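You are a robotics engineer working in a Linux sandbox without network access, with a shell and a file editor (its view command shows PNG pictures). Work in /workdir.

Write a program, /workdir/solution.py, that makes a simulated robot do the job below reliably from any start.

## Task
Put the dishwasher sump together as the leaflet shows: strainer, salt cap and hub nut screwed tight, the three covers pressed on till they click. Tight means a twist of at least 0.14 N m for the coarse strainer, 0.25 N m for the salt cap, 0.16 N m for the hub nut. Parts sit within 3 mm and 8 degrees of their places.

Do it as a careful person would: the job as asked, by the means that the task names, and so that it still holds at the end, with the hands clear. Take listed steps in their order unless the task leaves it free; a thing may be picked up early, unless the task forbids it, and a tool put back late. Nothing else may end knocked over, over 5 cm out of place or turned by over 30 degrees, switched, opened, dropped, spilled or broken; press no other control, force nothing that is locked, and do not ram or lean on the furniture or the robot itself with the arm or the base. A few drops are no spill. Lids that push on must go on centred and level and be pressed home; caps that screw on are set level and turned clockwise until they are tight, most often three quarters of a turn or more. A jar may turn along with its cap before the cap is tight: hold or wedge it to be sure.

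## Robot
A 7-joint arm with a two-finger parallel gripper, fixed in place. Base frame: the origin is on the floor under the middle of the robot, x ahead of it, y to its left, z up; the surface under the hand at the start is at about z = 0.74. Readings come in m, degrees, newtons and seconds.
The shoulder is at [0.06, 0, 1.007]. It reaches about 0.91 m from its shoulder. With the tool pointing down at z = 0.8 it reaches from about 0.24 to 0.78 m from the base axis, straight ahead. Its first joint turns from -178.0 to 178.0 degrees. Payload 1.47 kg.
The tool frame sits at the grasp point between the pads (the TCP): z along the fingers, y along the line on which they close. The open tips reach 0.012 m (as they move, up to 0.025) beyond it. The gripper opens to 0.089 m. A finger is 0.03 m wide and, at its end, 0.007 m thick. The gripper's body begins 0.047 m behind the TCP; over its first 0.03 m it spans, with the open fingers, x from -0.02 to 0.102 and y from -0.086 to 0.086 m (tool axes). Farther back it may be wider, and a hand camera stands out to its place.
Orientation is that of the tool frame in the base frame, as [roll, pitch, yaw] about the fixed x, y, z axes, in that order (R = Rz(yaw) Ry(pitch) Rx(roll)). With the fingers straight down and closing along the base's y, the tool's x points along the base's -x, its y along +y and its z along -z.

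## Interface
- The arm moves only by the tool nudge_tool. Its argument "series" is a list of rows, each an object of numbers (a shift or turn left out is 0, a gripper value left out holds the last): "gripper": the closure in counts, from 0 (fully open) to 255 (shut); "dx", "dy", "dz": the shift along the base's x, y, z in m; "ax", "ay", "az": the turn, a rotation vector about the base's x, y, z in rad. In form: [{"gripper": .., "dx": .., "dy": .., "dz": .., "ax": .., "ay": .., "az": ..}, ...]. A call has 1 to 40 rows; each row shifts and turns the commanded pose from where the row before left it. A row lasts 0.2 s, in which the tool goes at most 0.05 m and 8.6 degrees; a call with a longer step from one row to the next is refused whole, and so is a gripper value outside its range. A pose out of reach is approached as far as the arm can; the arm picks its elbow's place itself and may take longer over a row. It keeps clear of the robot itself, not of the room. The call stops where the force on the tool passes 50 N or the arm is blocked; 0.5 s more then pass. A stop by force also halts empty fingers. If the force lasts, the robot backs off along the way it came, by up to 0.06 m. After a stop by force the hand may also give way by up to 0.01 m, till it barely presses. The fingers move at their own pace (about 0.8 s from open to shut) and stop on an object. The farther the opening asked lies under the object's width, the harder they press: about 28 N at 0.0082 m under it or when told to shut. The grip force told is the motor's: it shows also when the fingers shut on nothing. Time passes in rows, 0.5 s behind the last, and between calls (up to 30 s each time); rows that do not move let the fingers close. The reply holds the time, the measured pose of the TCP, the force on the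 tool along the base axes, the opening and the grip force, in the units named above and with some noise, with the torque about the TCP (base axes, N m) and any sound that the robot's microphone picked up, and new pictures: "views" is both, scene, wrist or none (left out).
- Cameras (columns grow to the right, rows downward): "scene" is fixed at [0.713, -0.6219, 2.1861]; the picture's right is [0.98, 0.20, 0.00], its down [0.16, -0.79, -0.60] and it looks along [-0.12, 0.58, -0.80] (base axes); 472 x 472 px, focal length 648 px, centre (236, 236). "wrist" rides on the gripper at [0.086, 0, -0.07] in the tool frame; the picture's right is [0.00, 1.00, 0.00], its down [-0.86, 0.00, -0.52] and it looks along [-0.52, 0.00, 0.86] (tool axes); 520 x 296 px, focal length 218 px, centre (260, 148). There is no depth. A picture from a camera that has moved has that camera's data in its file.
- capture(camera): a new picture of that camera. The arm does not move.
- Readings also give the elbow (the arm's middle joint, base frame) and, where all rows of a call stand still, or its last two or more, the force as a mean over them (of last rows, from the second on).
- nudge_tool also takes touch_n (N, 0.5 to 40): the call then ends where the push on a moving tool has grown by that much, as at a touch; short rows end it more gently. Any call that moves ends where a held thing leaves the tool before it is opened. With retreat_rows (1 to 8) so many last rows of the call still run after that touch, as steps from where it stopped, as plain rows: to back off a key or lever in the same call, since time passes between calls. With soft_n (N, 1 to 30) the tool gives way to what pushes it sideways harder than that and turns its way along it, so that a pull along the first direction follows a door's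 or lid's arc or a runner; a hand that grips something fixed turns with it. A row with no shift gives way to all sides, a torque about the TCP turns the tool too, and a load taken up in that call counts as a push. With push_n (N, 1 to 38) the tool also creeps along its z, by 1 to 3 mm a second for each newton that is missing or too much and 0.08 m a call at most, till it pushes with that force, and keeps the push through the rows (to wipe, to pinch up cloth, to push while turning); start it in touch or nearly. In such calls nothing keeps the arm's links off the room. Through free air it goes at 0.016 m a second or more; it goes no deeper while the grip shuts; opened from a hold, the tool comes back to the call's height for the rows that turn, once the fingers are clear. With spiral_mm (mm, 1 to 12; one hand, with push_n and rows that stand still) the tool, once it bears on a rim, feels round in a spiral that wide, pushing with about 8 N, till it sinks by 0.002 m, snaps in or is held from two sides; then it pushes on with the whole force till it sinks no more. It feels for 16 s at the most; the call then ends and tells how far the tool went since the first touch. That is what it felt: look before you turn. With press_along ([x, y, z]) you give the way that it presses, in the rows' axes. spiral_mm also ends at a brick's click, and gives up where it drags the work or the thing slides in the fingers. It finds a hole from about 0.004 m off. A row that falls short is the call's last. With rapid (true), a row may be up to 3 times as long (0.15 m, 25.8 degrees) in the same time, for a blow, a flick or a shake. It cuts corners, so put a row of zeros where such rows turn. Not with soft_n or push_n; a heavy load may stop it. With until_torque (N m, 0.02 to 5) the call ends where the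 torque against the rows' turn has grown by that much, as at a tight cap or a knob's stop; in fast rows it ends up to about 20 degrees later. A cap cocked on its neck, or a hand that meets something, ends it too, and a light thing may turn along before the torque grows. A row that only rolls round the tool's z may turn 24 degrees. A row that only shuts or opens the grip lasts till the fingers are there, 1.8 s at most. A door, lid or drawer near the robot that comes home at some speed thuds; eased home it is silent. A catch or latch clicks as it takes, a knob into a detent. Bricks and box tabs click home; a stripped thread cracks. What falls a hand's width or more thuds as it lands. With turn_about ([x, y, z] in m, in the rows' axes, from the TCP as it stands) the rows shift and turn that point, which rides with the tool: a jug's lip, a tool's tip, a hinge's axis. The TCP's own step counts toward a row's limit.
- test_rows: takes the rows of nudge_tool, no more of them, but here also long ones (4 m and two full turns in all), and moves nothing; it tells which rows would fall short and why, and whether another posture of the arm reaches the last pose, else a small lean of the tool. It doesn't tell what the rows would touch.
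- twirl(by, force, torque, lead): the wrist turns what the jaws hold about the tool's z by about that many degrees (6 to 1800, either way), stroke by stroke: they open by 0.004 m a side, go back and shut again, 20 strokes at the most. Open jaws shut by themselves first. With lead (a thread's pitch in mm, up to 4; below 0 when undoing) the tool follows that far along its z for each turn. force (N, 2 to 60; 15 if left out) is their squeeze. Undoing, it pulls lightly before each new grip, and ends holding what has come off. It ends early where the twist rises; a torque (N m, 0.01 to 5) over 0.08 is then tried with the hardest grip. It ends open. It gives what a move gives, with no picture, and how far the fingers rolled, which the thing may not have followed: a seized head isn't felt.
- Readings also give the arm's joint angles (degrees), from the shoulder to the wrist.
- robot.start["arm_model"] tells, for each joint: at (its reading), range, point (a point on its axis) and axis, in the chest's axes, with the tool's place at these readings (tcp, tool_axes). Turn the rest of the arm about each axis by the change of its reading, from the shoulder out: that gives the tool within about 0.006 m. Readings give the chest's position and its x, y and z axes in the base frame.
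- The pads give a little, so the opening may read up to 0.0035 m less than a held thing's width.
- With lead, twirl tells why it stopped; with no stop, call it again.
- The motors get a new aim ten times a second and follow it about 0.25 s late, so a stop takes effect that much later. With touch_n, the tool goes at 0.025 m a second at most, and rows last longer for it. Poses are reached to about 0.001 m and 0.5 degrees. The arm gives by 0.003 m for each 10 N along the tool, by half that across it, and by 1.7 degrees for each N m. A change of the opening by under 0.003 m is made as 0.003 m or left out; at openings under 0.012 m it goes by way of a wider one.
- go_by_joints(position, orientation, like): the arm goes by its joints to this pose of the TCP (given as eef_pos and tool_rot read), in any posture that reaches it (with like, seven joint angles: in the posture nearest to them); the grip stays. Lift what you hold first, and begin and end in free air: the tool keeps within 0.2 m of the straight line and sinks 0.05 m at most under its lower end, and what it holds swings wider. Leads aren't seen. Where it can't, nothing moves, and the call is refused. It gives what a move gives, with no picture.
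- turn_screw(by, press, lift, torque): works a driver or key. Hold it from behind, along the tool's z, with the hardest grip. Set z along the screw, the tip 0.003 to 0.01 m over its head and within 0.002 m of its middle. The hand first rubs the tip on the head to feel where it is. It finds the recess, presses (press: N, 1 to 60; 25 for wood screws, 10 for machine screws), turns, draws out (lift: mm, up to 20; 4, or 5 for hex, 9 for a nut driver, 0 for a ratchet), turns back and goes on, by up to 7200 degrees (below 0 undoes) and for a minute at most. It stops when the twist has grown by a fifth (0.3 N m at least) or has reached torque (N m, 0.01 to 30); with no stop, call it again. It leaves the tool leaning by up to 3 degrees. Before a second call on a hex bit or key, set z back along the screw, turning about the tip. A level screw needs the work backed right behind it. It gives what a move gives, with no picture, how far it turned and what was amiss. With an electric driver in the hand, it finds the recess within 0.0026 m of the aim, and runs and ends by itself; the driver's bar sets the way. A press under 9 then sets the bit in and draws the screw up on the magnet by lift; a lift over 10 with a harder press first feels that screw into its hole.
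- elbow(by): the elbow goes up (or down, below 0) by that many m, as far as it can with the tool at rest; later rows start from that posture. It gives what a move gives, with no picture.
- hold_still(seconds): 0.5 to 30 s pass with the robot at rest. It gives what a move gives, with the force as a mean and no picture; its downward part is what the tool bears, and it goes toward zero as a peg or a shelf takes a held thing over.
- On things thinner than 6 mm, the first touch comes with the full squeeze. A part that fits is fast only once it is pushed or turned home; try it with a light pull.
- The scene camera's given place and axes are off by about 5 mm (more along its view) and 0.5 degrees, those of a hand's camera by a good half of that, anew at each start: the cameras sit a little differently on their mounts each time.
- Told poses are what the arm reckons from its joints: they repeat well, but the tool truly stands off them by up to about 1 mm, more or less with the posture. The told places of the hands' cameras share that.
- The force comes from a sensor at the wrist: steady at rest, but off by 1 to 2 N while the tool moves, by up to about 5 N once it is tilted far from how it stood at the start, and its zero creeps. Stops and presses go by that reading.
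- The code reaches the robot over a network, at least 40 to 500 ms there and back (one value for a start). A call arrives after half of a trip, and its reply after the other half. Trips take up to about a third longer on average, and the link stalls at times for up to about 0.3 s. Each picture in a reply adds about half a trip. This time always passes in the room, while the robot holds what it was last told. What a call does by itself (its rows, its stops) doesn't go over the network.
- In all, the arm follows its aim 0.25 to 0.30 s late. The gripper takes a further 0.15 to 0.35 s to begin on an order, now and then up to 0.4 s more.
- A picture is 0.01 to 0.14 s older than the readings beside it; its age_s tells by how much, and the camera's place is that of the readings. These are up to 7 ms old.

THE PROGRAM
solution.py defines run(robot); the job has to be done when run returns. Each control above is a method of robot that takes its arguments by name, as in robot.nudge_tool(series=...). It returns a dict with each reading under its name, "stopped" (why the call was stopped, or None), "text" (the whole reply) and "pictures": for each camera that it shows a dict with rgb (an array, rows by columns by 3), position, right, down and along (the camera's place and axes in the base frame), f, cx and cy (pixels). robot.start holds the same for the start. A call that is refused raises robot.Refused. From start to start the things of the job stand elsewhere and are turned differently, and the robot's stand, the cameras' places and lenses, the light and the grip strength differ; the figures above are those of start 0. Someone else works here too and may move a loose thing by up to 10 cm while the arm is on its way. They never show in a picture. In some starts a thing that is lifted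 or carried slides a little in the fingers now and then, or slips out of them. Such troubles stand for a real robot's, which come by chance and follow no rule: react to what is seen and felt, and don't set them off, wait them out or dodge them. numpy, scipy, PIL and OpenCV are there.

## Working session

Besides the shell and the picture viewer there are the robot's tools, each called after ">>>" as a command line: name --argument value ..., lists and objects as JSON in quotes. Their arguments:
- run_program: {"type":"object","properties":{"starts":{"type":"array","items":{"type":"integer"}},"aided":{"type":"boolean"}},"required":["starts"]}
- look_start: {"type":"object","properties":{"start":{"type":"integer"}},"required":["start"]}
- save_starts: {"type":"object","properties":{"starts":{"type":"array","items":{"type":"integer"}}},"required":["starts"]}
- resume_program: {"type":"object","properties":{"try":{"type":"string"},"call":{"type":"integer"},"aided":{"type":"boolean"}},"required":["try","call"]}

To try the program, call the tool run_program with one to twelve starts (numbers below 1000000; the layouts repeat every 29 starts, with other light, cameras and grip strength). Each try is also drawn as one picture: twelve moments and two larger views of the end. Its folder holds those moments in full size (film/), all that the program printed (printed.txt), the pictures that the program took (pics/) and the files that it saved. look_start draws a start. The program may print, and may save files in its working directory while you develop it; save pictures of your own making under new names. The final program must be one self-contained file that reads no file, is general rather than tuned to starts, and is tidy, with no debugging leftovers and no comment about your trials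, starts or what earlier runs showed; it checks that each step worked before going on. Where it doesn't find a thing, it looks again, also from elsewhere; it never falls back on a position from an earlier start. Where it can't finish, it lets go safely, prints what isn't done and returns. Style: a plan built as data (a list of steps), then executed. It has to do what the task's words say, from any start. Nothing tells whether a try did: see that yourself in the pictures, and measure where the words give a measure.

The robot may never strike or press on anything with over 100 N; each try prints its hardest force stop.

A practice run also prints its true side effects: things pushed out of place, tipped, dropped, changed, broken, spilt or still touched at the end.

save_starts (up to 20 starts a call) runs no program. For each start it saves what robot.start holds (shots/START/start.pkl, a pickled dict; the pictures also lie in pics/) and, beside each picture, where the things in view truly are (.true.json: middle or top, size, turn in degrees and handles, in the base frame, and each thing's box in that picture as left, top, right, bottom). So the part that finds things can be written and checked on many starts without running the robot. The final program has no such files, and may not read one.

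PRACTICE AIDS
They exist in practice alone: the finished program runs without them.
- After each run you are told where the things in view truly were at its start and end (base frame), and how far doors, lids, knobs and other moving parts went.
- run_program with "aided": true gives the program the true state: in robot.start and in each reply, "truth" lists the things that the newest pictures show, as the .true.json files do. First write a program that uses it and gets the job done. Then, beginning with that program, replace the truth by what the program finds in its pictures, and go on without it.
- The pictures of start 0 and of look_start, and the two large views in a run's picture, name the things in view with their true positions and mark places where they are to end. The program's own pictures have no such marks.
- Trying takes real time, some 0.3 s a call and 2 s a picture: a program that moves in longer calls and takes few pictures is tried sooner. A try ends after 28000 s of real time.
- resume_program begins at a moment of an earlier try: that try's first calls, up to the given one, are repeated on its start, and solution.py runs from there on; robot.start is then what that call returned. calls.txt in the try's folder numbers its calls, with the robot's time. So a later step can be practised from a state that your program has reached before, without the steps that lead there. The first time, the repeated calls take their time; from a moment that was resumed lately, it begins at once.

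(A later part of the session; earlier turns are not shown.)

```bash
cd /workdir && wc -l src/*.py && cat src/k_job.py
```

```text
  118 src/a_head.py
  210 src/b_shapes.py
   61 src/c_parts.py
  206 src/d_vision.py
  167 src/e_arm.py
   58 src/f_bench.py
  150 src/g_world.py
  145 src/h_grips.py
   56 src/i_pilot.py
  161 src/j_scout.py
  389 src/k_job.py
 1721 total


# ------------------------------------------------------------------ the job

@dataclass(frozen=True)
class Step:
    """A part for a seat, and how it is fixed there. Heights are of its foot over the plate, in mm: it enters
    the seat, is lowered to where it is set, and ends at rest. A thread has a lead (mm) and a twist (N m)."""
    part: Part
    seat: str
    fixing: str
    entry: float
    set: float
    rest: float
    lead: float = 0
    twist: float = 0


class Hand:
    """Takes parts up and lets them go."""

    def __init__(self, arm, bench, pilot, scout, planner):
        self.arm, self.bench, self.pilot, self.scout, self.planner = arm, bench, pilot, scout, planner
        self.idle = arm.force

    def approach(self, part, hold, reach):
        """Brings the open fingers over the part, and gives the pose in which to close them; None if it has moved."""
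        before = self.bench.poses[part]
        ahead = reach.tool.into(before.out(part.shape.hub.hull))[:, 2].min()
        #DEV trace('plan', part.name, 'pitch', hold.pitch, hold.pose.p * 1000, hold.cost, reach.cost, reach.opening * 1000)
        self.pilot.travel(reach.tool @ Pose(Z * min(ahead - 0.04, -0.03)), Arm.FULL)
        if not self.scout.is_still_there(part, self.arm.view()):
            return None
        now = self.bench.poses[part]
        R = swing(before.axis, now.axis) @ reach.tool.R
        return Pose(now.p - R @ hold.pose.p, R)

    def grip(self, part, choose):
        """Closes the fingers on the part, in the way that choose gives for it as it lies."""
        arm, pilot = self.arm, self.pilot
        if part not in self.bench.poses:
            self.scout.seek(part)
        hold, reach = choose()
        while (tool := self.approach(part, hold, reach)) is None:
            self.scout.seek(part)
            hold, reach = choose()
        arm.follow([Pose(tool.p + tool.axis * tool.into(arm.aim.p)[2], tool.R)], reach.opening)
        self.idle = arm.force
        if not arm.follow([tool @ Pose(Z * 1.5 * MM * (part.shape.thin and hold.pitch < 1))], step=0.004, touch_n=4):
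            if arm.pose.into(tool.p)[2] > 2 * MM:
                self.planner.failed.append(tool)
                raise Setback("the fingers met something")
            arm.shift(-tool.axis * max(0, tip_reach(hold.width) - tip_reach(reach.opening)))
        arm.fingers(0, look=True)
        #DEV trace('gripped', arm.pose.into(tool.p) * 1000, arm.opening * 1000, hold.width * 1000, arm.grip, arm.force)
        if not arm.holds_something or not -4 * MM < arm.opening - hold.width < 3 * MM:
            self.planner.failed.append(tool)
            raise Setback("the fingers did not close on it")
        off = (arm.pose.into(self.bench.poses.pop(part).p) - hold.pose.p) * [not part.soft, 0, 1]
        pilot.part, pilot.hold = part, Hold(hold.pose.shifted(off), hold.width)
        self.scout.gauge()

    def prise(self, ring):
        """Gets a slanting fingertip under a ring that fits round its peg, and tips the ring up over the peg."""
        arm, radius, R = self.arm, ring.shape.radius, turn(X, -45) @ tool_axes(0)
        edge = np.array([0, 0.012, tip_reach(0.024)])
        holds = [Hold(Pose(edge - R @ [0, -radius - 3 * MM, -1.5 * MM], R), 0.010)]
        holds.append(Hold(Pose(np.zeros(3), turn(Z, 180)) @ holds[0].pose, 0.010))
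        lies = self.planner.as_it_lies(ring, self.bench.poses[ring])
        ways = [(hold, reach) for hold in holds if (reach := self.planner.reach(ring, hold, lies))]
        if not ways:
            raise Setback("there is no way to get under it")
        hold, reach = min(ways, key=lambda way: way[1].cost)
        self.planner.failed.append(reach.tool)
        if tool := self.approach(ring, hold, reach):
            inward = unit(tool.axis * [1, 1, 0])
            path = [tool.shifted((across * inward + up * Z) * MM) for across, up in ((0, 0), (4.5, 0), (5.5, 3), (7, 6), (11, 6.3), (-2, 7))]
            arm.follow([tool @ Pose(-0.01 * Z)], 0.024)
            arm.follow(path, step=0.002, touch_n=12)
            self.withdraw()
        self.scout.seek(ring)

    def lift(self):
        """Lifts the part off gently; what weighs more than a part is put back."""
        arm, start, idle = self.arm, self.arm.aim, self.idle
        for _ in range(3):
            up = arm.follow([start.shifted(0.016 * Z)], step=0.004, touch_n=10)
            heavy = idle[2] - arm.force[2] > 3
            if up or heavy or not arm.holds_something:
                break
        #DEV trace('lifted', up, arm.force - idle)
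        if arm.holds_something and (heavy or not up):
            arm.follow([start], step=0.004, touch_n=20)
            self.let_go(min(Arm.FULL, arm.opening + 0.014))
        if not arm.holds_something:
            self.planner.failed.append(start)
            raise Setback("it did not come up")

    def let_go(self, opening):
        pilot = self.pilot
        if pilot.part:
            self.bench.poses[pilot.part], self.scout.sights[pilot.part] = pilot.load, []
            pilot.part = pilot.hold = None
        self.arm.fingers(opening)

    def withdraw(self):
        """Draws the fingers back along themselves, opens them wide and looks."""
        arm = self.arm
        arm.follow([arm.chain.within_reach(arm.aim @ Pose(-0.03 * Z))], step=0.015)
        arm.follow([arm.chain.within_reach(arm.aim @ Pose(-0.025 * Z))], Arm.FULL, look=True)

    def set_aside(self):
        """Puts the held part down within easy reach."""
        arm, pilot, planner, part = self.arm, self.pilot, self.planner, self.pilot.part
        reach = planner.reach(part, pilot.hold, planner.spare_rests(part, True)) or planner.reach(part, pilot.hold, planner.spare_rests(part, False))
        if reach is None:
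            raise Setback("there is no place to put it down")
        pilot.travel(reach.tool.shifted(0.025 * Z))
        arm.shift(-0.034 * Z, step=0.002, touch_n=4)
        self.let_go(reach.opening)
        self.withdraw()

    def bear_down(self, most, done):
        """Presses straight down, harder and harder, eases off again, and tells whether that got it done."""
        arm, top, idle = self.arm, self.arm.pose.p[2], self.arm.force
        for _ in range(14):
            push = arm.force - idle
            if done() or push[2] > most or self.pilot.part and top - arm.pose.p[2] > 6 * MM:
                break
            arm.shift((0.25 * push * [1, 1, 0] - 2.5 * Z) * MM)
            #DEV trace('push', (arm.pose.p[2] - top) * 1000, arm.force, arm.sounds)
        success = done()
        arm.follow([arm.pose])
        return success


class Fitter:
    """Carries out the steps."""
    TRIES = 8

    def __init__(self, robot):
        self.arm, self.bench = Arm(robot), Bench(Sump())
        self.pilot, self.planner = Pilot(self.arm, self.bench), Planner(self.arm.chain, self.bench)
        self.scout = Scout(self.arm, self.bench, self.pilot)
        self.hand = Hand(self.arm, self.bench, self.pilot, self.scout, self.planner)
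        self.tight = False

    def rests(self, step):
        home = self.bench.seat(step.seat).shifted(Z * step.set * MM)
        yaws = span(180, 7.5)[1:] if step.part.shape.hub is step.part.shape else (0, 180)
        higher = (0, 3, 6) if step.fixing == "lay" and step.entry > step.set + 10 else (0,)
        return [(more / 3, home @ Pose(Z * more * MM, turn(Z, yaw))) for yaw in yaws for more in higher]

    def height(self, step, pose):
        return self.bench.seat(step.seat).into(pose.p)[2] / MM

    def sits(self, step, pose, highest):
        """Whether the pose is level on the seat, and not over this height."""
        x, y, z = self.bench.seat(step.seat).into(pose.p) / MM
        level = pose.tilt < 7 or isinstance(step.part.shape, Ball)
        return np.hypot(x, y) < 3 and level and step.rest - 4 < z < highest + 3

    def is_set(self, step):
        pose = self.bench.poses.get(step.part)
        return pose is not None and self.sits(step, pose, step.rest if step.fixing == "lay" else step.set)

    @staticmethod
    def is_handy(hold):
        return hold.pitch < 50

    def choose(self, step):
        """A grip with which to set the part in; else one with which to stand it or lay it within easy reach."""
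        planner, part = self.planner, step.part
        for last in (False, True):
            way = (planner.transfer(part, self.rests(step), 9, self.is_handy) or planner.transfer(part, planner.spare_rests(part, True))
                   or planner.transfer(part, self.rests(step)) or planner.transfer(part, planner.spare_rests(part, False)))
            if way:
                return way
            if part.soft and not last:
                self.hand.prise(part)
            else:
                self.scout.seek(part)
        raise Setback("there is no way to take it")

    def choose_straight(self, step):
        part = step.part
        way = self.planner.transfer(part, self.planner.as_it_lies(part, self.bench.poses[part]), suits=lambda hold: hold.pitch < 1)
        if way is None or not self.is_set(step):
            raise Setback("it cannot be taken from above")
        return way

    def fetch(self, step):
        """Gets the part into the hand in such a way that it can be set in, and gives that Reach."""
        for _ in range(5):
            if not self.pilot.part:
                self.hand.grip(step.part, lambda: self.choose(step))
                self.hand.lift()
            reach = self.is_handy(self.pilot.hold) and self.planner.reach(step.part, self.pilot.hold, self.rests(step))
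            if reach:
                return reach
            self.hand.set_aside()
            self.scout.seek(step.part)
        raise Setback("it cannot be taken the right way")

    def line_up(self, step):
        """Brings the part over its seat by eye, and gives the height at which to let it go and the opening for that."""
        for _ in range(4):
            reach = self.fetch(step)
            home = reach.tool @ self.pilot.hold.pose
            low, planned = self.height(step, home), self.bench.seat(step.seat).p
            self.pilot.travel(reach.tool.shifted(Z * (step.entry + 16 - low) * MM))
            slid = self.scout.gauge(carried=True)
            if not self.scout.sight_sump():
                self.scout.check_sump()
            elif not slid and np.linalg.norm(self.bench.seat(step.seat).p - planned) < 5 * MM:
                break
        else:
            raise Setback("it cannot be lined up with its seat")
        over = Pose(self.bench.seat(step.seat).p + Z * (step.entry + 4) * MM, home.R)
        self.arm.follow([over @ self.pilot.hold.pose.inverse()], step=0.005)
        #DEV keep('over', name=step.part.name, seat=over.p, load=self.pilot.load)
        return low, reach.opening

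    def set_in(self, step, low):
        """Lowers the part by touch, and feels round for the way in where it meets a rim."""
        arm, pilot = self.arm, self.pilot
        for attempt in range(3):
            arm.shift(Z * (low - 4 * (step.fixing != "lay") - self.height(step, pilot.load)) * MM, step=0.002, touch_n=4)
            height = self.height(step, pilot.load)
            #DEV trace('down', step.part.name, height, (pilot.load.p - self.bench.seat(step.seat).p)[:2] * 1000, arm.force)
            if not arm.holds_something:
                raise Setback("it slipped out of the fingers")
            if np.linalg.norm(self.bench.seat(step.seat).into(pilot.load.p)[:2]) > 4 * MM:
                break
            threaded_on = step.fixing == "lay" and height < step.entry - 3
            if height < low + 2.5 or threaded_on and attempt:
                return
            if threaded_on:
                arm.shift(0.7 * MM * unit(arm.force * [1, 1, 0]))
            elif attempt < 2:
                arm.send([{}] * 5, arm.aim, push_n=8, spiral_mm=3, press_along=[0, 0, -1])
        raise Setback("it does not go onto its seat")

    def tamp(self, step, gap, most, done):
        """Presses on top of the part with the fingertips this far apart, and tells whether that got it done."""
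        hold = Hold(Pose(Z * (tip_reach(gap) + step.part.shape.height), tool_axes(0)), gap)
        rest = self.bench.seat(step.seat).shifted(Z * step.rest * MM)
        reach = self.planner.reach(step.part, hold, self.planner.as_it_lies(step.part, rest))
        if reach is None:
            raise Setback("there is no way to press it")
        self.planner.failed.append(reach.tool)
        self.pilot.travel(reach.tool.shifted(0.028 * Z), gap)
        self.arm.shift(-0.031 * Z, step=0.002, touch_n=4)
        return self.hand.bear_down(most, lambda: done(self.height(step, self.arm.pose @ hold.pose)))

    def clicked(self, *_):
        return any("snap" in sound or "click" in sound for sound in self.arm.sounds)

    def lay(self, step, opening):
        self.hand.let_go(opening)

    def smooth(self, step, opening):
        """Lets the ring fall over its neck, and runs the fingertips down beside the neck till they feel it lie flat."""
        self.hand.let_go(opening)
        self.hand.withdraw()
        self.tamp(step, 0.046, 16, lambda height: height < step.rest + 1.5)

    def press(self, step, opening):
        """Presses the cover on: in the grip if it is held straight, else with the shut fingertips."""
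        if self.pilot.part and self.pilot.hold.pitch < 10:
            self.hand.bear_down(24, self.clicked)
        self.hand.let_go(opening)
        if not self.clicked():
            self.hand.withdraw()
            self.tamp(step, 0.004, 32, self.clicked)

    def screw(self, step, opening):
        """Turns the part clockwise till it is tight."""
        arm, pilot = self.arm, self.pilot
        if pilot.part and pilot.hold.pitch > 3:
            self.hand.let_go(opening)
            self.hand.withdraw()
        if not pilot.part:
            self.hand.grip(step.part, lambda: self.choose_straight(step))
        for _ in range(5):
            before = arm.pose.p[2]
            arm.twirl(by=720, force=20, torque=step.twist + 0.13, lead=step.lead)
            #DEV trace('twirled', self.height(step, pilot.load), arm.force)
            if arm.stopped:
                break
            if before - arm.pose.p[2] < 0.6 * step.lead * MM and self.height(step, pilot.load) > step.set - step.lead:
                arm.fingers(0)
                raise Setback("the thread does not take")
        self.tight = "torque asked" in (arm.stopped or "")
        self.hand.let_go(opening)

    def confirm(self, step):
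        """Looks whether the part has ended where it belongs, from further sides if need be, and checks that it is fast."""
        self.hand.withdraw()
        self.scout.sight_sump()
        scout, seat, part = self.scout, self.bench.seat(step.seat), step.part
        heights = np.arange(step.rest - 2, step.entry + 3, 0.5) * MM
        pose = scout.on_seat(part, [self.arm.view()], seat, heights)
        if not (pose and self.sits(step, pose, step.rest)):
            scout.sights[part] = scout.look_about(seat.p + Z * step.rest * MM, 0.2)
            pose = scout.on_seat(part, scout.sights[part], seat, heights)
        if pose is None:
            scout.seek(part)
            raise Setback("it is not on its seat")
        self.bench.poses[part] = pose
        if not self.sits(step, pose, step.rest):
            raise Setback("it is not home")
        if step.fixing == "press" and not self.clicked() or step.fixing == "screw" and not self.tight:
            raise Setback("it is not fast")
        self.bench.poses[part] = Pose(seat.p + Z * step.rest * MM, swing(pose.axis, Z) @ pose.R)
        if step.fixing in ("press", "screw"):
            self.bench.sump.caps[step.seat] = part.shape, self.bench.sump.seat(step.seat) + Z * step.rest * MM

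    def recover(self):
        """After a setback: backs the hand out, and looks for the part if it has lost it."""
        arm, lost = self.arm, self.pilot.part
        if lost and arm.holds_something:
            arm.shift(0.02 * Z, step=0.004, touch_n=10)
            return
        self.hand.let_go(min(Arm.FULL, arm.opening + 0.014))
        self.hand.withdraw()
        if lost:
            self.scout.seek(lost)

    def carry_out(self, step):
        self.arm.sounds.clear()
        for attempt in range(self.TRIES):
            try:
                if attempt:
                    self.recover()
                opening = Arm.FULL
                if not self.is_set(step):
                    low, opening = self.line_up(step)
                    self.set_in(step, low)
                getattr(self, step.fixing)(step, opening)
                return self.confirm(step)
            except Setback as trouble:
                print(f"{step.part.name}: {trouble}")
                #DEV trace('SETBACK', step.part.name, trouble)
        raise Stuck(f"the {step.part.name} could not be fitted")

    def stand_clear(self):
        """Puts down what the hand still holds, and takes the hand up and away."""
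        arm = self.arm
        if self.pilot.part and arm.holds_something:
            try:
                self.hand.set_aside()
            except Setback:
                arm.shift(-0.2 * Z, step=0.004, touch_n=4)
        self.hand.let_go(Arm.FULL)
        arm.follow([self.pilot.raised(arm.aim, 1.02)], touch_n=10)


PLAN = [
    Step(IMPELLER, "pump", "lay", entry=21, set=1, rest=0),
    Step(FLOAT, "float", "lay", entry=30, set=1, rest=0),
    Step(BALL, "valve", "lay", entry=8, set=3, rest=0),
    Step(PUMP_COVER, "pump", "press", entry=24, set=1.5, rest=0),
    Step(DOME, "float", "press", entry=30, set=1.5, rest=0),
    Step(VALVE_CAP, "valve", "press", entry=20, set=1.5, rest=0),
    Step(SEAL, "salt", "smooth", entry=15.2, set=16, rest=0),
    Step(MESH, "filter", "lay", entry=13, set=1, rest=0),
    Step(SALT_CAP, "salt", "screw", entry=15.2, set=10, rest=4, lead=2, twist=0.25),
    Step(STRAINER, "filter", "screw", entry=38, set=5, rest=1, lead=4, twist=0.14),
    Step(BEARING, "tower", "lay", entry=104, set=64.5, rest=63.5),
    Step(SPRAY_ARM, "tower", "lay", entry=104, set=69.5, rest=68.5),
    Step(WASHER, "tower", "lay", entry=104, set=88.5, rest=86.5),
    Step(NUT, "tower", "screw", entry=104, set=102, rest=91, lead=2, twist=0.16),
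]


def run(robot):
    fitter, todo = Fitter(robot), list(PLAN)
    try:
        #DEV todo = todo[resume(fitter) or 0:]
        fitter.scout.survey([step.part for step in PLAN])
        while todo:
            #DEV checkpoint(fitter, PLAN.index(todo[0]))
            fitter.carry_out(todo[0])
            todo.pop(0)
    except (Setback, Stuck) as trouble:
        print(f"Stopped, as {trouble}. Not done: {', '.join(step.part.name for step in todo)}.")
        #DEV trace('STUCK', trouble)
    fitter.stand_clear()
```

```bash
cd /workdir && cat src/g_world.py src/h_grips.py src/i_pilot.py
```

```text
# ------------------------------------------------------------------ what is where

class Bench:
    """The things on the table, as far as they are known."""
    PEG, ASLANT = 0.009, 19

    def __init__(self, sump, sump_pose=None, boards=(), leaflet=None):
        self.sump, self.sump_pose, self.boards, self.leaflet = sump, sump_pose, boards, leaflet
        self.poses, self.misses = {}, []

    def seat(self, name):
        return self.sump_pose @ Pose(self.sump.seat(name))

    def to_surfaces(self, points):
        """How far the points are from the table, the boards and the sump."""
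        d = np.minimum(points[..., 2] - TABLE, self.sump.distance(self.sump_pose.into(points)))
        for board, pose in self.boards:
            d = np.minimum(d, board.distance(pose.into(points)))
        return d

    def to_things(self, points, but=None):
        """How far the points are from the leaflet and from all parts but one."""
        d = Leaflet().distance(self.leaflet.into(points)) - 3 * MM
        low, high = points.reshape(-1, 3).min(0), points.reshape(-1, 3).max(0)
        for part, pose in self.poses.items():
            if part is not but and box_distance(pose.out(part.shape.middle), low, high) < part.shape.extent + 0.08:
                d = np.minimum(d, part.shape.distance(pose.into(points)))
        return d

    def room(self, balls, but=None):
        """The least gap between the balls (x, y, z, radius) and anything."""
        return (np.minimum(self.to_surfaces(balls[..., :3]), self.to_things(balls[..., :3], but)) - balls[..., 3]).min(-1)

    def off_board(self, points):
        """The level way from the nearest board to each point."""
        ways = []
        for _, board in self.boards:
            local = board.into(points) * [1, 1, 0]
            ways.append((local - np.clip(local, [-Board.HALF[0], -Board.HALF[1], 0], [*Board.HALF, 0])) @ board.R.T)
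        return np.take_along_axis(np.array(ways), np.linalg.norm(ways, axis=-1).argmin(0)[None, ..., None], 0)[0]

    def on_plate(self, points):
        return (np.abs(self.sump_pose.into(points)[..., :2]) < Sump.HALF).all(-1)

    def ground(self, points):
        return TABLE + np.maximum(Board.THICK * (np.abs(self.off_board(points)).sum(-1) == 0), Sump.PLATE * self.on_plate(points))

    def standing(self, shape, points):
        """How the shape stands with its foot over each point: flat, or propped on a board's edge. Gives the
        foot's place and the tilt as a rotation vector."""
        way = self.off_board(points)
        gap, tilt = np.linalg.norm(way, axis=1), 0.3
        for _ in range(3):
            tilt = np.arcsin(Board.THICK / np.maximum(shape.foot + gap / np.cos(tilt), 1.4 * Board.THICK))
        tilt *= (gap > 0) & (gap < shape.foot - MM) & ~self.on_plate(points)
        return np.column_stack([points[:, :2], self.ground(points) + shape.foot * np.sin(tilt)]), np.cross(Z, unit(way)) * tilt[:, None]

    def settled(self, shape, pose):
        """The pose, raised or lowered till the shape rests on the table or a board."""
        hull = pose.out(shape.hull)
        return pose.shifted(Z * (self.ground(hull) - hull[:, 2]).max())

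    def free_spots(self, part):
        """Places on the boards where the part can be put down, each with how far it is from the next thing."""
        spots = np.vstack([pose.out(flat_grid(0.12, 0.02) + Z * Board.THICK) for _, pose in self.boards])
        rim = spots[:, None] + np.vstack([ring_edges(share * (part.shape.extent + 0.008), 0.006)[:, :3] for share in (0.5, 1)])
        level = (self.to_surfaces(rim) > 0.0055).all(1) & (self.ground(rim) == TABLE + Board.THICK).all(1)
        room = self.to_things(rim, part).min(1)
        return spots[level & (room > 0.005)], room[level & (room > 0.005)]

    @staticmethod
    def merit(part, views, pose, expected=False):
        """How well the part in this pose explains the views, from 0 to 1. A glint may take the colour
        from a part, so where it is expected it need only look other than bare wood."""
        tint, wood = (tinted(views, paint, pose.out(part.shape.skin), np.zeros((1, 3)))[0] for paint in (part.paint, WOOD))
        return agreement(views, part.shape, pose) * np.sqrt(min(1.0, max(tint / 0.7, expected * (1 - 2 * wood))))

    def clashes(self, part, pose):
        """Whether the part would stand in the wall of a collar."""
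        return (self.sump.distance(self.sump_pose.into(pose.out(part.shape.hull) + MM * Z)) < -0.3 * MM).mean() > 0.03

    def refined(self, part, views, pose, expected=False):
        """The resting pose near this one that fits the views best, as (merit, pose)."""
        shape, views = part.shape, facing(views, pose.out(part.shape.middle), 5)
        free = fit(views, shape, pose, (5, 5, 3, 7, 7, 5))
        middle, level = free.out(shape.middle), swing(free.axis, Z) @ free.R
        floors = [TABLE, TABLE + Board.THICK, TABLE + Sump.PLATE] + [TABLE + Board.THICK + self.PEG] * shape.thin
        poses = [fit(views, shape, Pose(np.array([*middle[:2], floor]), level), (5, 5, 0.2, 0, 0, 5), reaches=(3, 2, 1.5, 1.5))
                 for floor in floors if free.tilt < max(9, shape.least_tilt) and abs(middle[2] - shape.middle[2] - floor) < 5.5 * MM]
        found = [(self.merit(part, views, flat, expected), flat) for flat in poses]
        if free.tilt > shape.least_tilt or not found:
            afloat = abs(self.settled(shape, free).p[2] - free.p[2]) > 6 * MM
            found.append((self.merit(part, views, free, expected) - 0.03 - 0.1 * afloat, free))
        return max(found, key=lambda item: item[0])

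    def spots(self, part, views, points, step):
        """Rough poses of the part standing over the points, the likeliest first."""
        shape = part.shape
        feet, tilts = self.standing(shape, points)
        if shape.thin:
            pegs = feet[feet[:, 2] == TABLE + Board.THICK] + Z * self.PEG
            feet, tilts = np.vstack([feet, pegs]), np.vstack([tilts, 0 * pegs])
        free = self.to_things(feet + shape.middle, part) > min(0.5 * shape.radius, shape.height)
        feet, tilts = feet[free], tilts[free]
        _, group = np.unique(np.column_stack([np.floor(feet[:, :2] / 0.06), self.on_plate(feet), np.round(tilts / 0.17)]), axis=0, return_inverse=True)
        found = []
        for k in range(group.max(initial=-1) + 1):
            pose = Pose(feet[group == k].mean(0), spin(tilts[group == k].mean(0)))
            shifts, near = feet[group == k] - pose.p, facing(views, pose.p, 4)
            tint = tinted(near, part.paint, pose.out(shape.hub.skin), shifts)
            if tint.max() > 0.25:
                shifts, tint = shifts[tint > 0.25], np.minimum(tint[tint > 0.25], 0.7)
                score = match(near, shape.hub, pose, shifts, step / 3) + 0.6 * tint
                found.append((score.max(), pose.shifted(shifts[score.argmax()])))
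        best = []
        for _, pose in sorted(found, key=lambda item: -item[0]):
            if all(np.linalg.norm(pose.p - other.p) > 8 * MM for other in best):
                best.append(pose)
        return best

    def other_ways(self, part, views, pose, step):
        """Rough poses of the part at this spot that are not plain standing: turned, or toppled."""
        shape, views = part.shape, facing(views, pose.p, 4)
        if shape.hub is not shape:
            poses = [Pose(pose.p, turn(Z, yaw) @ turn(Y, slope) @ turn(X, roll)) for yaw in range(0, 180, 3) for slope, roll in ((0, 0), (6, 0), (-6, 0))]
            return [pose for _, pose in search(views, shape, poses, grid(span(0.004, 0.002), span(0.004, 0.002), span(0.004, 0.004)), step / 3)[:3]]
        middle, found = pose.out(shape.middle), []
        for tilt in shape.topples() + [self.ASLANT] * part.soft:
            turns = [turn(Z, yaw) @ turn(Y, tilt) for yaw in range(0, 360 if tilt < 180 else 1, 12)]
            poses = [self.settled(shape, Pose(middle - R @ shape.middle, R)) for R in turns]
            found += search(views, shape, poses, grid(span(0.021, step), span(0.021, step), np.array([-0.008, -0.004, 0]) + 0.004 * part.soft), step / 3)[:2]
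        return [pose for _, pose in found]

    def locate(self, part, views, points, step):
        """The part's likeliest pose over the points, as (merit, pose)."""
        spots = self.spots(part, views, points, step)
        found = [self.refined(part, views, pose) for pose in spots[:6] if part.shape.hub is part.shape]
        for spot in spots[:6 if part.shape.hub is not part.shape else 2]:
            if all(merit < 0.8 for merit, _ in found):
                found += [(merit - 0.05, pose) for merit, pose in (self.refined(part, views, way) for way in self.other_ways(part, views, spot, step))]
        misses = [place for missed, place in self.misses if missed is part]
        found = [(merit - 0.25 * self.clashes(part, pose) - 0.15 * sum(np.linalg.norm(pose.p - place) < 0.012 for place in misses), pose) for merit, pose in found]
        return max(found, key=lambda item: item[0], default=(0.0, None))

    def move_sump(self, pose):
        """Notes that the sump stands elsewhere, with all that is on it."""
        change = pose @ self.sump_pose.inverse()
        self.poses.update({part: change @ old for part, old in self.poses.items() if self.on_plate(old.p)})
        self.sump_pose = pose

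# ------------------------------------------------------------------ choosing grips

def hand_balls(opening):
    """Balls (x, y, z, radius) that outline the hand, in the tool frame."""
    tip, half = tip_reach(opening) / MM, opening / 2 / MM
    finger = [(x, half + y, tip + z, 0) for z, thick in ((0, 7), (-6, 8.5), (-14, 10.5), (-28, 12), (-44, 14))
              for y in (0, thick) for x in (-15, -7.5, 0, 7.5, 15)]
    side = np.array(finger + [(0, half + 11, tip - 56, 17), (0, 0.7 * half + 35, -68, 20), (0, 28, -67, 20), (0, 22, -100, 34)])
    middle = [(0, 0, -67, 20), (0, 0, -135, 48), (0, 0, -175, 45), (0, 0, -215, 45), (92, 0, -82, 24), (60, 0, -108, 20), (-45, 0, -105, 27)]
    return np.vstack([side, side * [1, -1, 1, 1], middle]) * MM


def placed(balls, p, R):
    """The balls in each of the frames with origins p and axes R."""
    centres = balls[:, :3] @ np.swapaxes(R, -1, -2) + p[..., None, :]
    return np.concatenate([centres, np.broadcast_to(balls[:, 3:], centres.shape[:-1] + (1,))], -1)


@dataclass
class Hold:
    """A way to hold a part: its pose in the tool frame, its width there, and how poor a way it is."""
    pose: Pose
    width: float
    cost: float = 0.0

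    @property
    def pitch(self):
        return angle_between(self.pose.axis, -Z)


@dataclass
class Reach:
    """Where the tool is, and how far open, to take a part or let it go."""
    tool: Pose
    opening: float
    cost: float


def wall_holds(ring):
    """A soft ring stays round only if it is taken by its wall; one that lies aslant, at its high side."""
    wall, holds = 9.5 * MM, []
    for side, slant in grid([1, -1], [0, 7, 14, 21]):
        R = turn(X, side * slant)
        inner_tip = np.array([0, side * wall / 2, tip_reach(wall) + 0.8 * MM])
        holds.append(Hold(Pose(inner_tip + R @ Y * side * (ring.radius - wall), R @ tool_axes(0)), wall, slant / 7))
    return holds


@cache
def holds_of(part):
    """The ways to hold the part with the fingers closing across its axis, the best first."""
    found = wall_holds(part.shape) if part.soft else []
    for band in part.bands:
        radius, low, high = np.multiply(band, MM)
        tip, line = tip_reach(2 * radius), np.linspace(low, high, 25)[:, None] * Z
        body = hand_balls(2 * radius)
        body = body[body[:, 3] > 0]
        for pitch, depth, aside in grid(span(180, 7.5)[1:], [-4, -1, 1, 2.5, 4, 6, 8, 11, 14], span(12, 4)):
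            R = turn(Y, pitch) @ tool_axes(0)
            pose = Pose(np.array([aside * MM, 0, tip - depth * MM]) - R[:, 2] * (low + high) / 2, R)
            x, _, z = pose.out(line).T
            pressed = np.clip((tip - z) / (4 * MM), 0, 1) * (z > tip - 30 * MM) * np.clip((14 * MM - abs(x)) / (3 * MM), 0, 1)
            share = min(1.0, pressed.mean() * (high - low) / min(high - low, 18 * MM))
            hx, hy, hz = pose.out(part.shape.hub.hull).T
            in_the_way = ((abs(hy) > radius + 0.4 * MM) & (abs(hx) < 16 * MM) & (hz < tip + 1.2 * MM)).any()
            if share > 0.3 and not in_the_way and (part.shape.distance(pose.into(body[:, :3])) - body[:, 3]).min() > 5 * MM:
                off_centre = pressed @ x / pressed.sum() / (9 * MM)
                found.append(Hold(pose, 2 * radius, min(abs(pitch), 60) ** 2 / 1200 + abs(pitch) / 60 + 4 * (1 - share) ** 2 + off_centre ** 2))
    return sorted(found, key=lambda hold: hold.cost)


class Planner:
    """Finds holds with which the arm reaches a part both where it lies and where it is to go."""

    def __init__(self, chain, bench):
        self.chain, self.bench = chain, bench
        self.failed = []

    @staticmethod
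    def as_it_lies(part, pose):
        """The part's pose turned about its own axis in all ways that the fingers can take, as (cost, pose).
        Fingers that close askew on the spray arm's hub turn it a little."""
        if part.shape.hub is part.shape:
            return [(0.0, pose @ Pose(np.zeros(3), turn(Z, yaw))) for yaw in span(180, 7.5)[1:]]
        return [(abs(skew) / 20 + max(0, abs(skew) - 10) / 4, pose @ Pose(np.zeros(3), turn(Z, yaw + skew))) for yaw in (0, 180) for skew in span(45, 5)]

    def reach(self, part, hold, rests, lying=None, limit=np.inf):
        """The best Reach for the hold on the part in one of the rests, which are (cost, pose); or None."""
        if not rests:
            return None
        back = hold.pose.inverse()
        cost, R = np.array([cost for cost, _ in rests]), np.array([pose.R for _, pose in rests])
        p, R = np.array([pose.p for _, pose in rests]) + R @ back.p, R @ back.R
        slack, roll = self.chain.slack(p, R[..., 2]), abs(self.chain.roll(p, R))
        cost = cost + (roll / 130) ** 2 + np.clip(1 - slack / 0.015, 0, 1) + np.clip(R[:, 2, 2] + 0.7, 0, 1) * 6
        for tool in self.failed:
            cost += 3 * (np.linalg.norm(p - tool.p, axis=1) < 0.015) * (R[..., 1] @ tool.R[:, 1]) ** 8
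        keep = (slack > 0) & (roll < 145) & (R[:, 2, 2] < -0.35) & (cost < limit)
        if not keep.any():
            return None
        p, R, cost = p[keep], R[keep], cost[keep]
        winged = lying is not None and part.shape.hub is not part.shape
        found = []
        for spare, extra in ((0.044, 0.0), (0.014, 0.1)) if winged else ((0.014, 0.0), (0.007, 0.7)):
            opening = min(hold.width + spare, Arm.FULL)
            shut, wide = hand_balls(hold.width), hand_balls(opening)
            balls = placed(np.vstack([shut, wide] + [wide - [0, 0, back, 0] for back in (0.015, 0.04)]), p, R)
            surfaces = (self.bench.to_surfaces(balls[..., :3]) - np.where(balls[..., 3] > 0, balls[..., 3] + 4 * MM, 0)).min(1)
            things = (self.bench.to_things(balls[..., :3], part) - balls[..., 3]).min(1)
            if winged:
                things = np.minimum(things, (part.shape.distance(lying.into(balls[:, len(shut):, :3])) - balls[:, len(shut):, 3]).min(1) + 3 * MM)
            total = cost + extra + 2 * np.clip(1 - surfaces / (4 * MM), 0, 1) ** 2 + 3 * np.clip(1 - things / (12 * MM), 0, 1) ** 2
            found += [Reach(Pose(p[k], R[k]), opening, total[k]) for k in np.flatnonzero((surfaces > 0.5 * MM) & (things > MM) & (total < limit))]
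        for reach in sorted(found, key=lambda reach: reach.cost)[:4]:
            angles = self.chain.solve(reach.tool)
            if angles is not None and self.bench.room(self.chain.spheres(angles), part) > 0.01:
                return reach
        return None

    def transfer(self, part, rests, limit=np.inf, suits=lambda hold: True):
        """The best way to take the part from where it is to one of the rests, as (Hold, Reach), or None."""
        best, pose = None, self.bench.poses[part]
        lies = self.as_it_lies(part, pose)
        for hold in holds_of(part):
            take = hold.cost < limit and suits(hold) and self.reach(part, hold, lies, pose, limit - hold.cost)
            give = take and self.reach(part, hold, rests, None, limit - hold.cost - take.cost)
            if give:
                best, limit = (hold, take), hold.cost + take.cost + give.cost - 0.1
        return best

    def spare_rests(self, part, upright):
        """Rests on a board within easy reach: standing, or lying with the top towards the robot."""
        spots, room = self.bench.free_spots(part)
        order = np.argsort(np.abs(self.chain.radius(spots) - 0.48) / 0.1 - np.minimum(room, 0.05) / 0.02)
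        shape, rests = part.shape, []
        for spot in spots[order[:9:4]]:
            if upright:
                turns = [turn(Z, yaw) for yaw in range(0, 360, 15)]
            else:
                turns = [turn(Z, self.chain.bearing(spot) + 180 + yaw) @ turn(Y, tilt) @ turn(Z, roll)
                         for tilt in shape.topples()[:1] for yaw in span(45, 22.5) for roll in (0, 180)]
            poses = [self.bench.settled(shape, Pose(spot - R @ shape.middle, R)) for R in turns]
            rests += [(drop / 2, pose.shifted(Z * (1 + drop) * MM)) for pose in poses for drop in (0, 5)]
        return rests


# ------------------------------------------------------------------ getting about

class Pilot:
    """Takes the hand, and the part that it holds, clear over the things on the bench."""
    OVER_ALL = TABLE + 0.095

    def __init__(self, arm, bench):
        self.arm, self.chain, self.bench = arm, arm.chain, bench
        self.part = self.hold = None

    @property
    def load(self):
        """Where the held part is."""
        return self.arm.pose @ self.hold.pose

    def outline(self, opening):
        balls = hand_balls(opening)
        if self.part:
            hull = self.hold.pose.out(self.part.shape.hull[::3])
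            balls = np.vstack([balls, np.column_stack([hull, 0 * hull[:, 0]])])
        return balls

    def is_clear(self, start, end, outline):
        """Whether the arm stays well over everything as its joints go from start to end."""
        for angles in np.linspace(start, end, 3 + int(np.abs(end - start).max() / 4)):
            tool = self.chain.forward(angles)[0]
            balls = np.vstack([placed(outline, tool.p, tool.R), self.chain.spheres(angles)])
            if (balls[:, 2] - balls[:, 3]).min() < self.OVER_ALL or self.bench.room(balls, self.part) < 0.025:
                return False
        return True

    def raised(self, pose, height):
        """The pose at no less than this height; the higher, the farther in from the leaflet."""
        if pose.p[2] >= height:
            return pose
        inward = max(0.0, self.chain.radius(pose.p) - np.interp(height, [0.92, 1.04], [0.9, 0.55]))
        return self.chain.within_reach(pose.shifted(Z * (height - pose.p[2]) - inward * self.chain.outward(pose.p)))

    def travel(self, goal, opening=None):
        """Goes up no higher than it must, across by the joints, and down to the goal."""
        arm, angles = self.arm, self.chain.solve(goal)
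        if angles is None:
            raise Setback("that is out of reach")
        outline = self.outline(arm.opening)
        for height in np.arange(0.85, 1.15, 0.015):
            start, end = self.raised(arm.aim, height), self.raised(goal, height)
            ends = self.chain.solve(start, arm.joints, plain=False), self.chain.solve(end, angles)
            if ends[0] is not None and ends[1] is not None and self.is_clear(*ends, outline):
                #DEV trace('travel', goal.p * 1000, 'at', height)
                there = (start is arm.aim or arm.follow([start])) and arm.swing(end, ends[1]) and arm.follow([goal], opening, look=True)
                if not there:
                    raise Setback(f"the arm stopped on its way ({arm.stopped})")
                return
        raise Setback("there is no free way")
```

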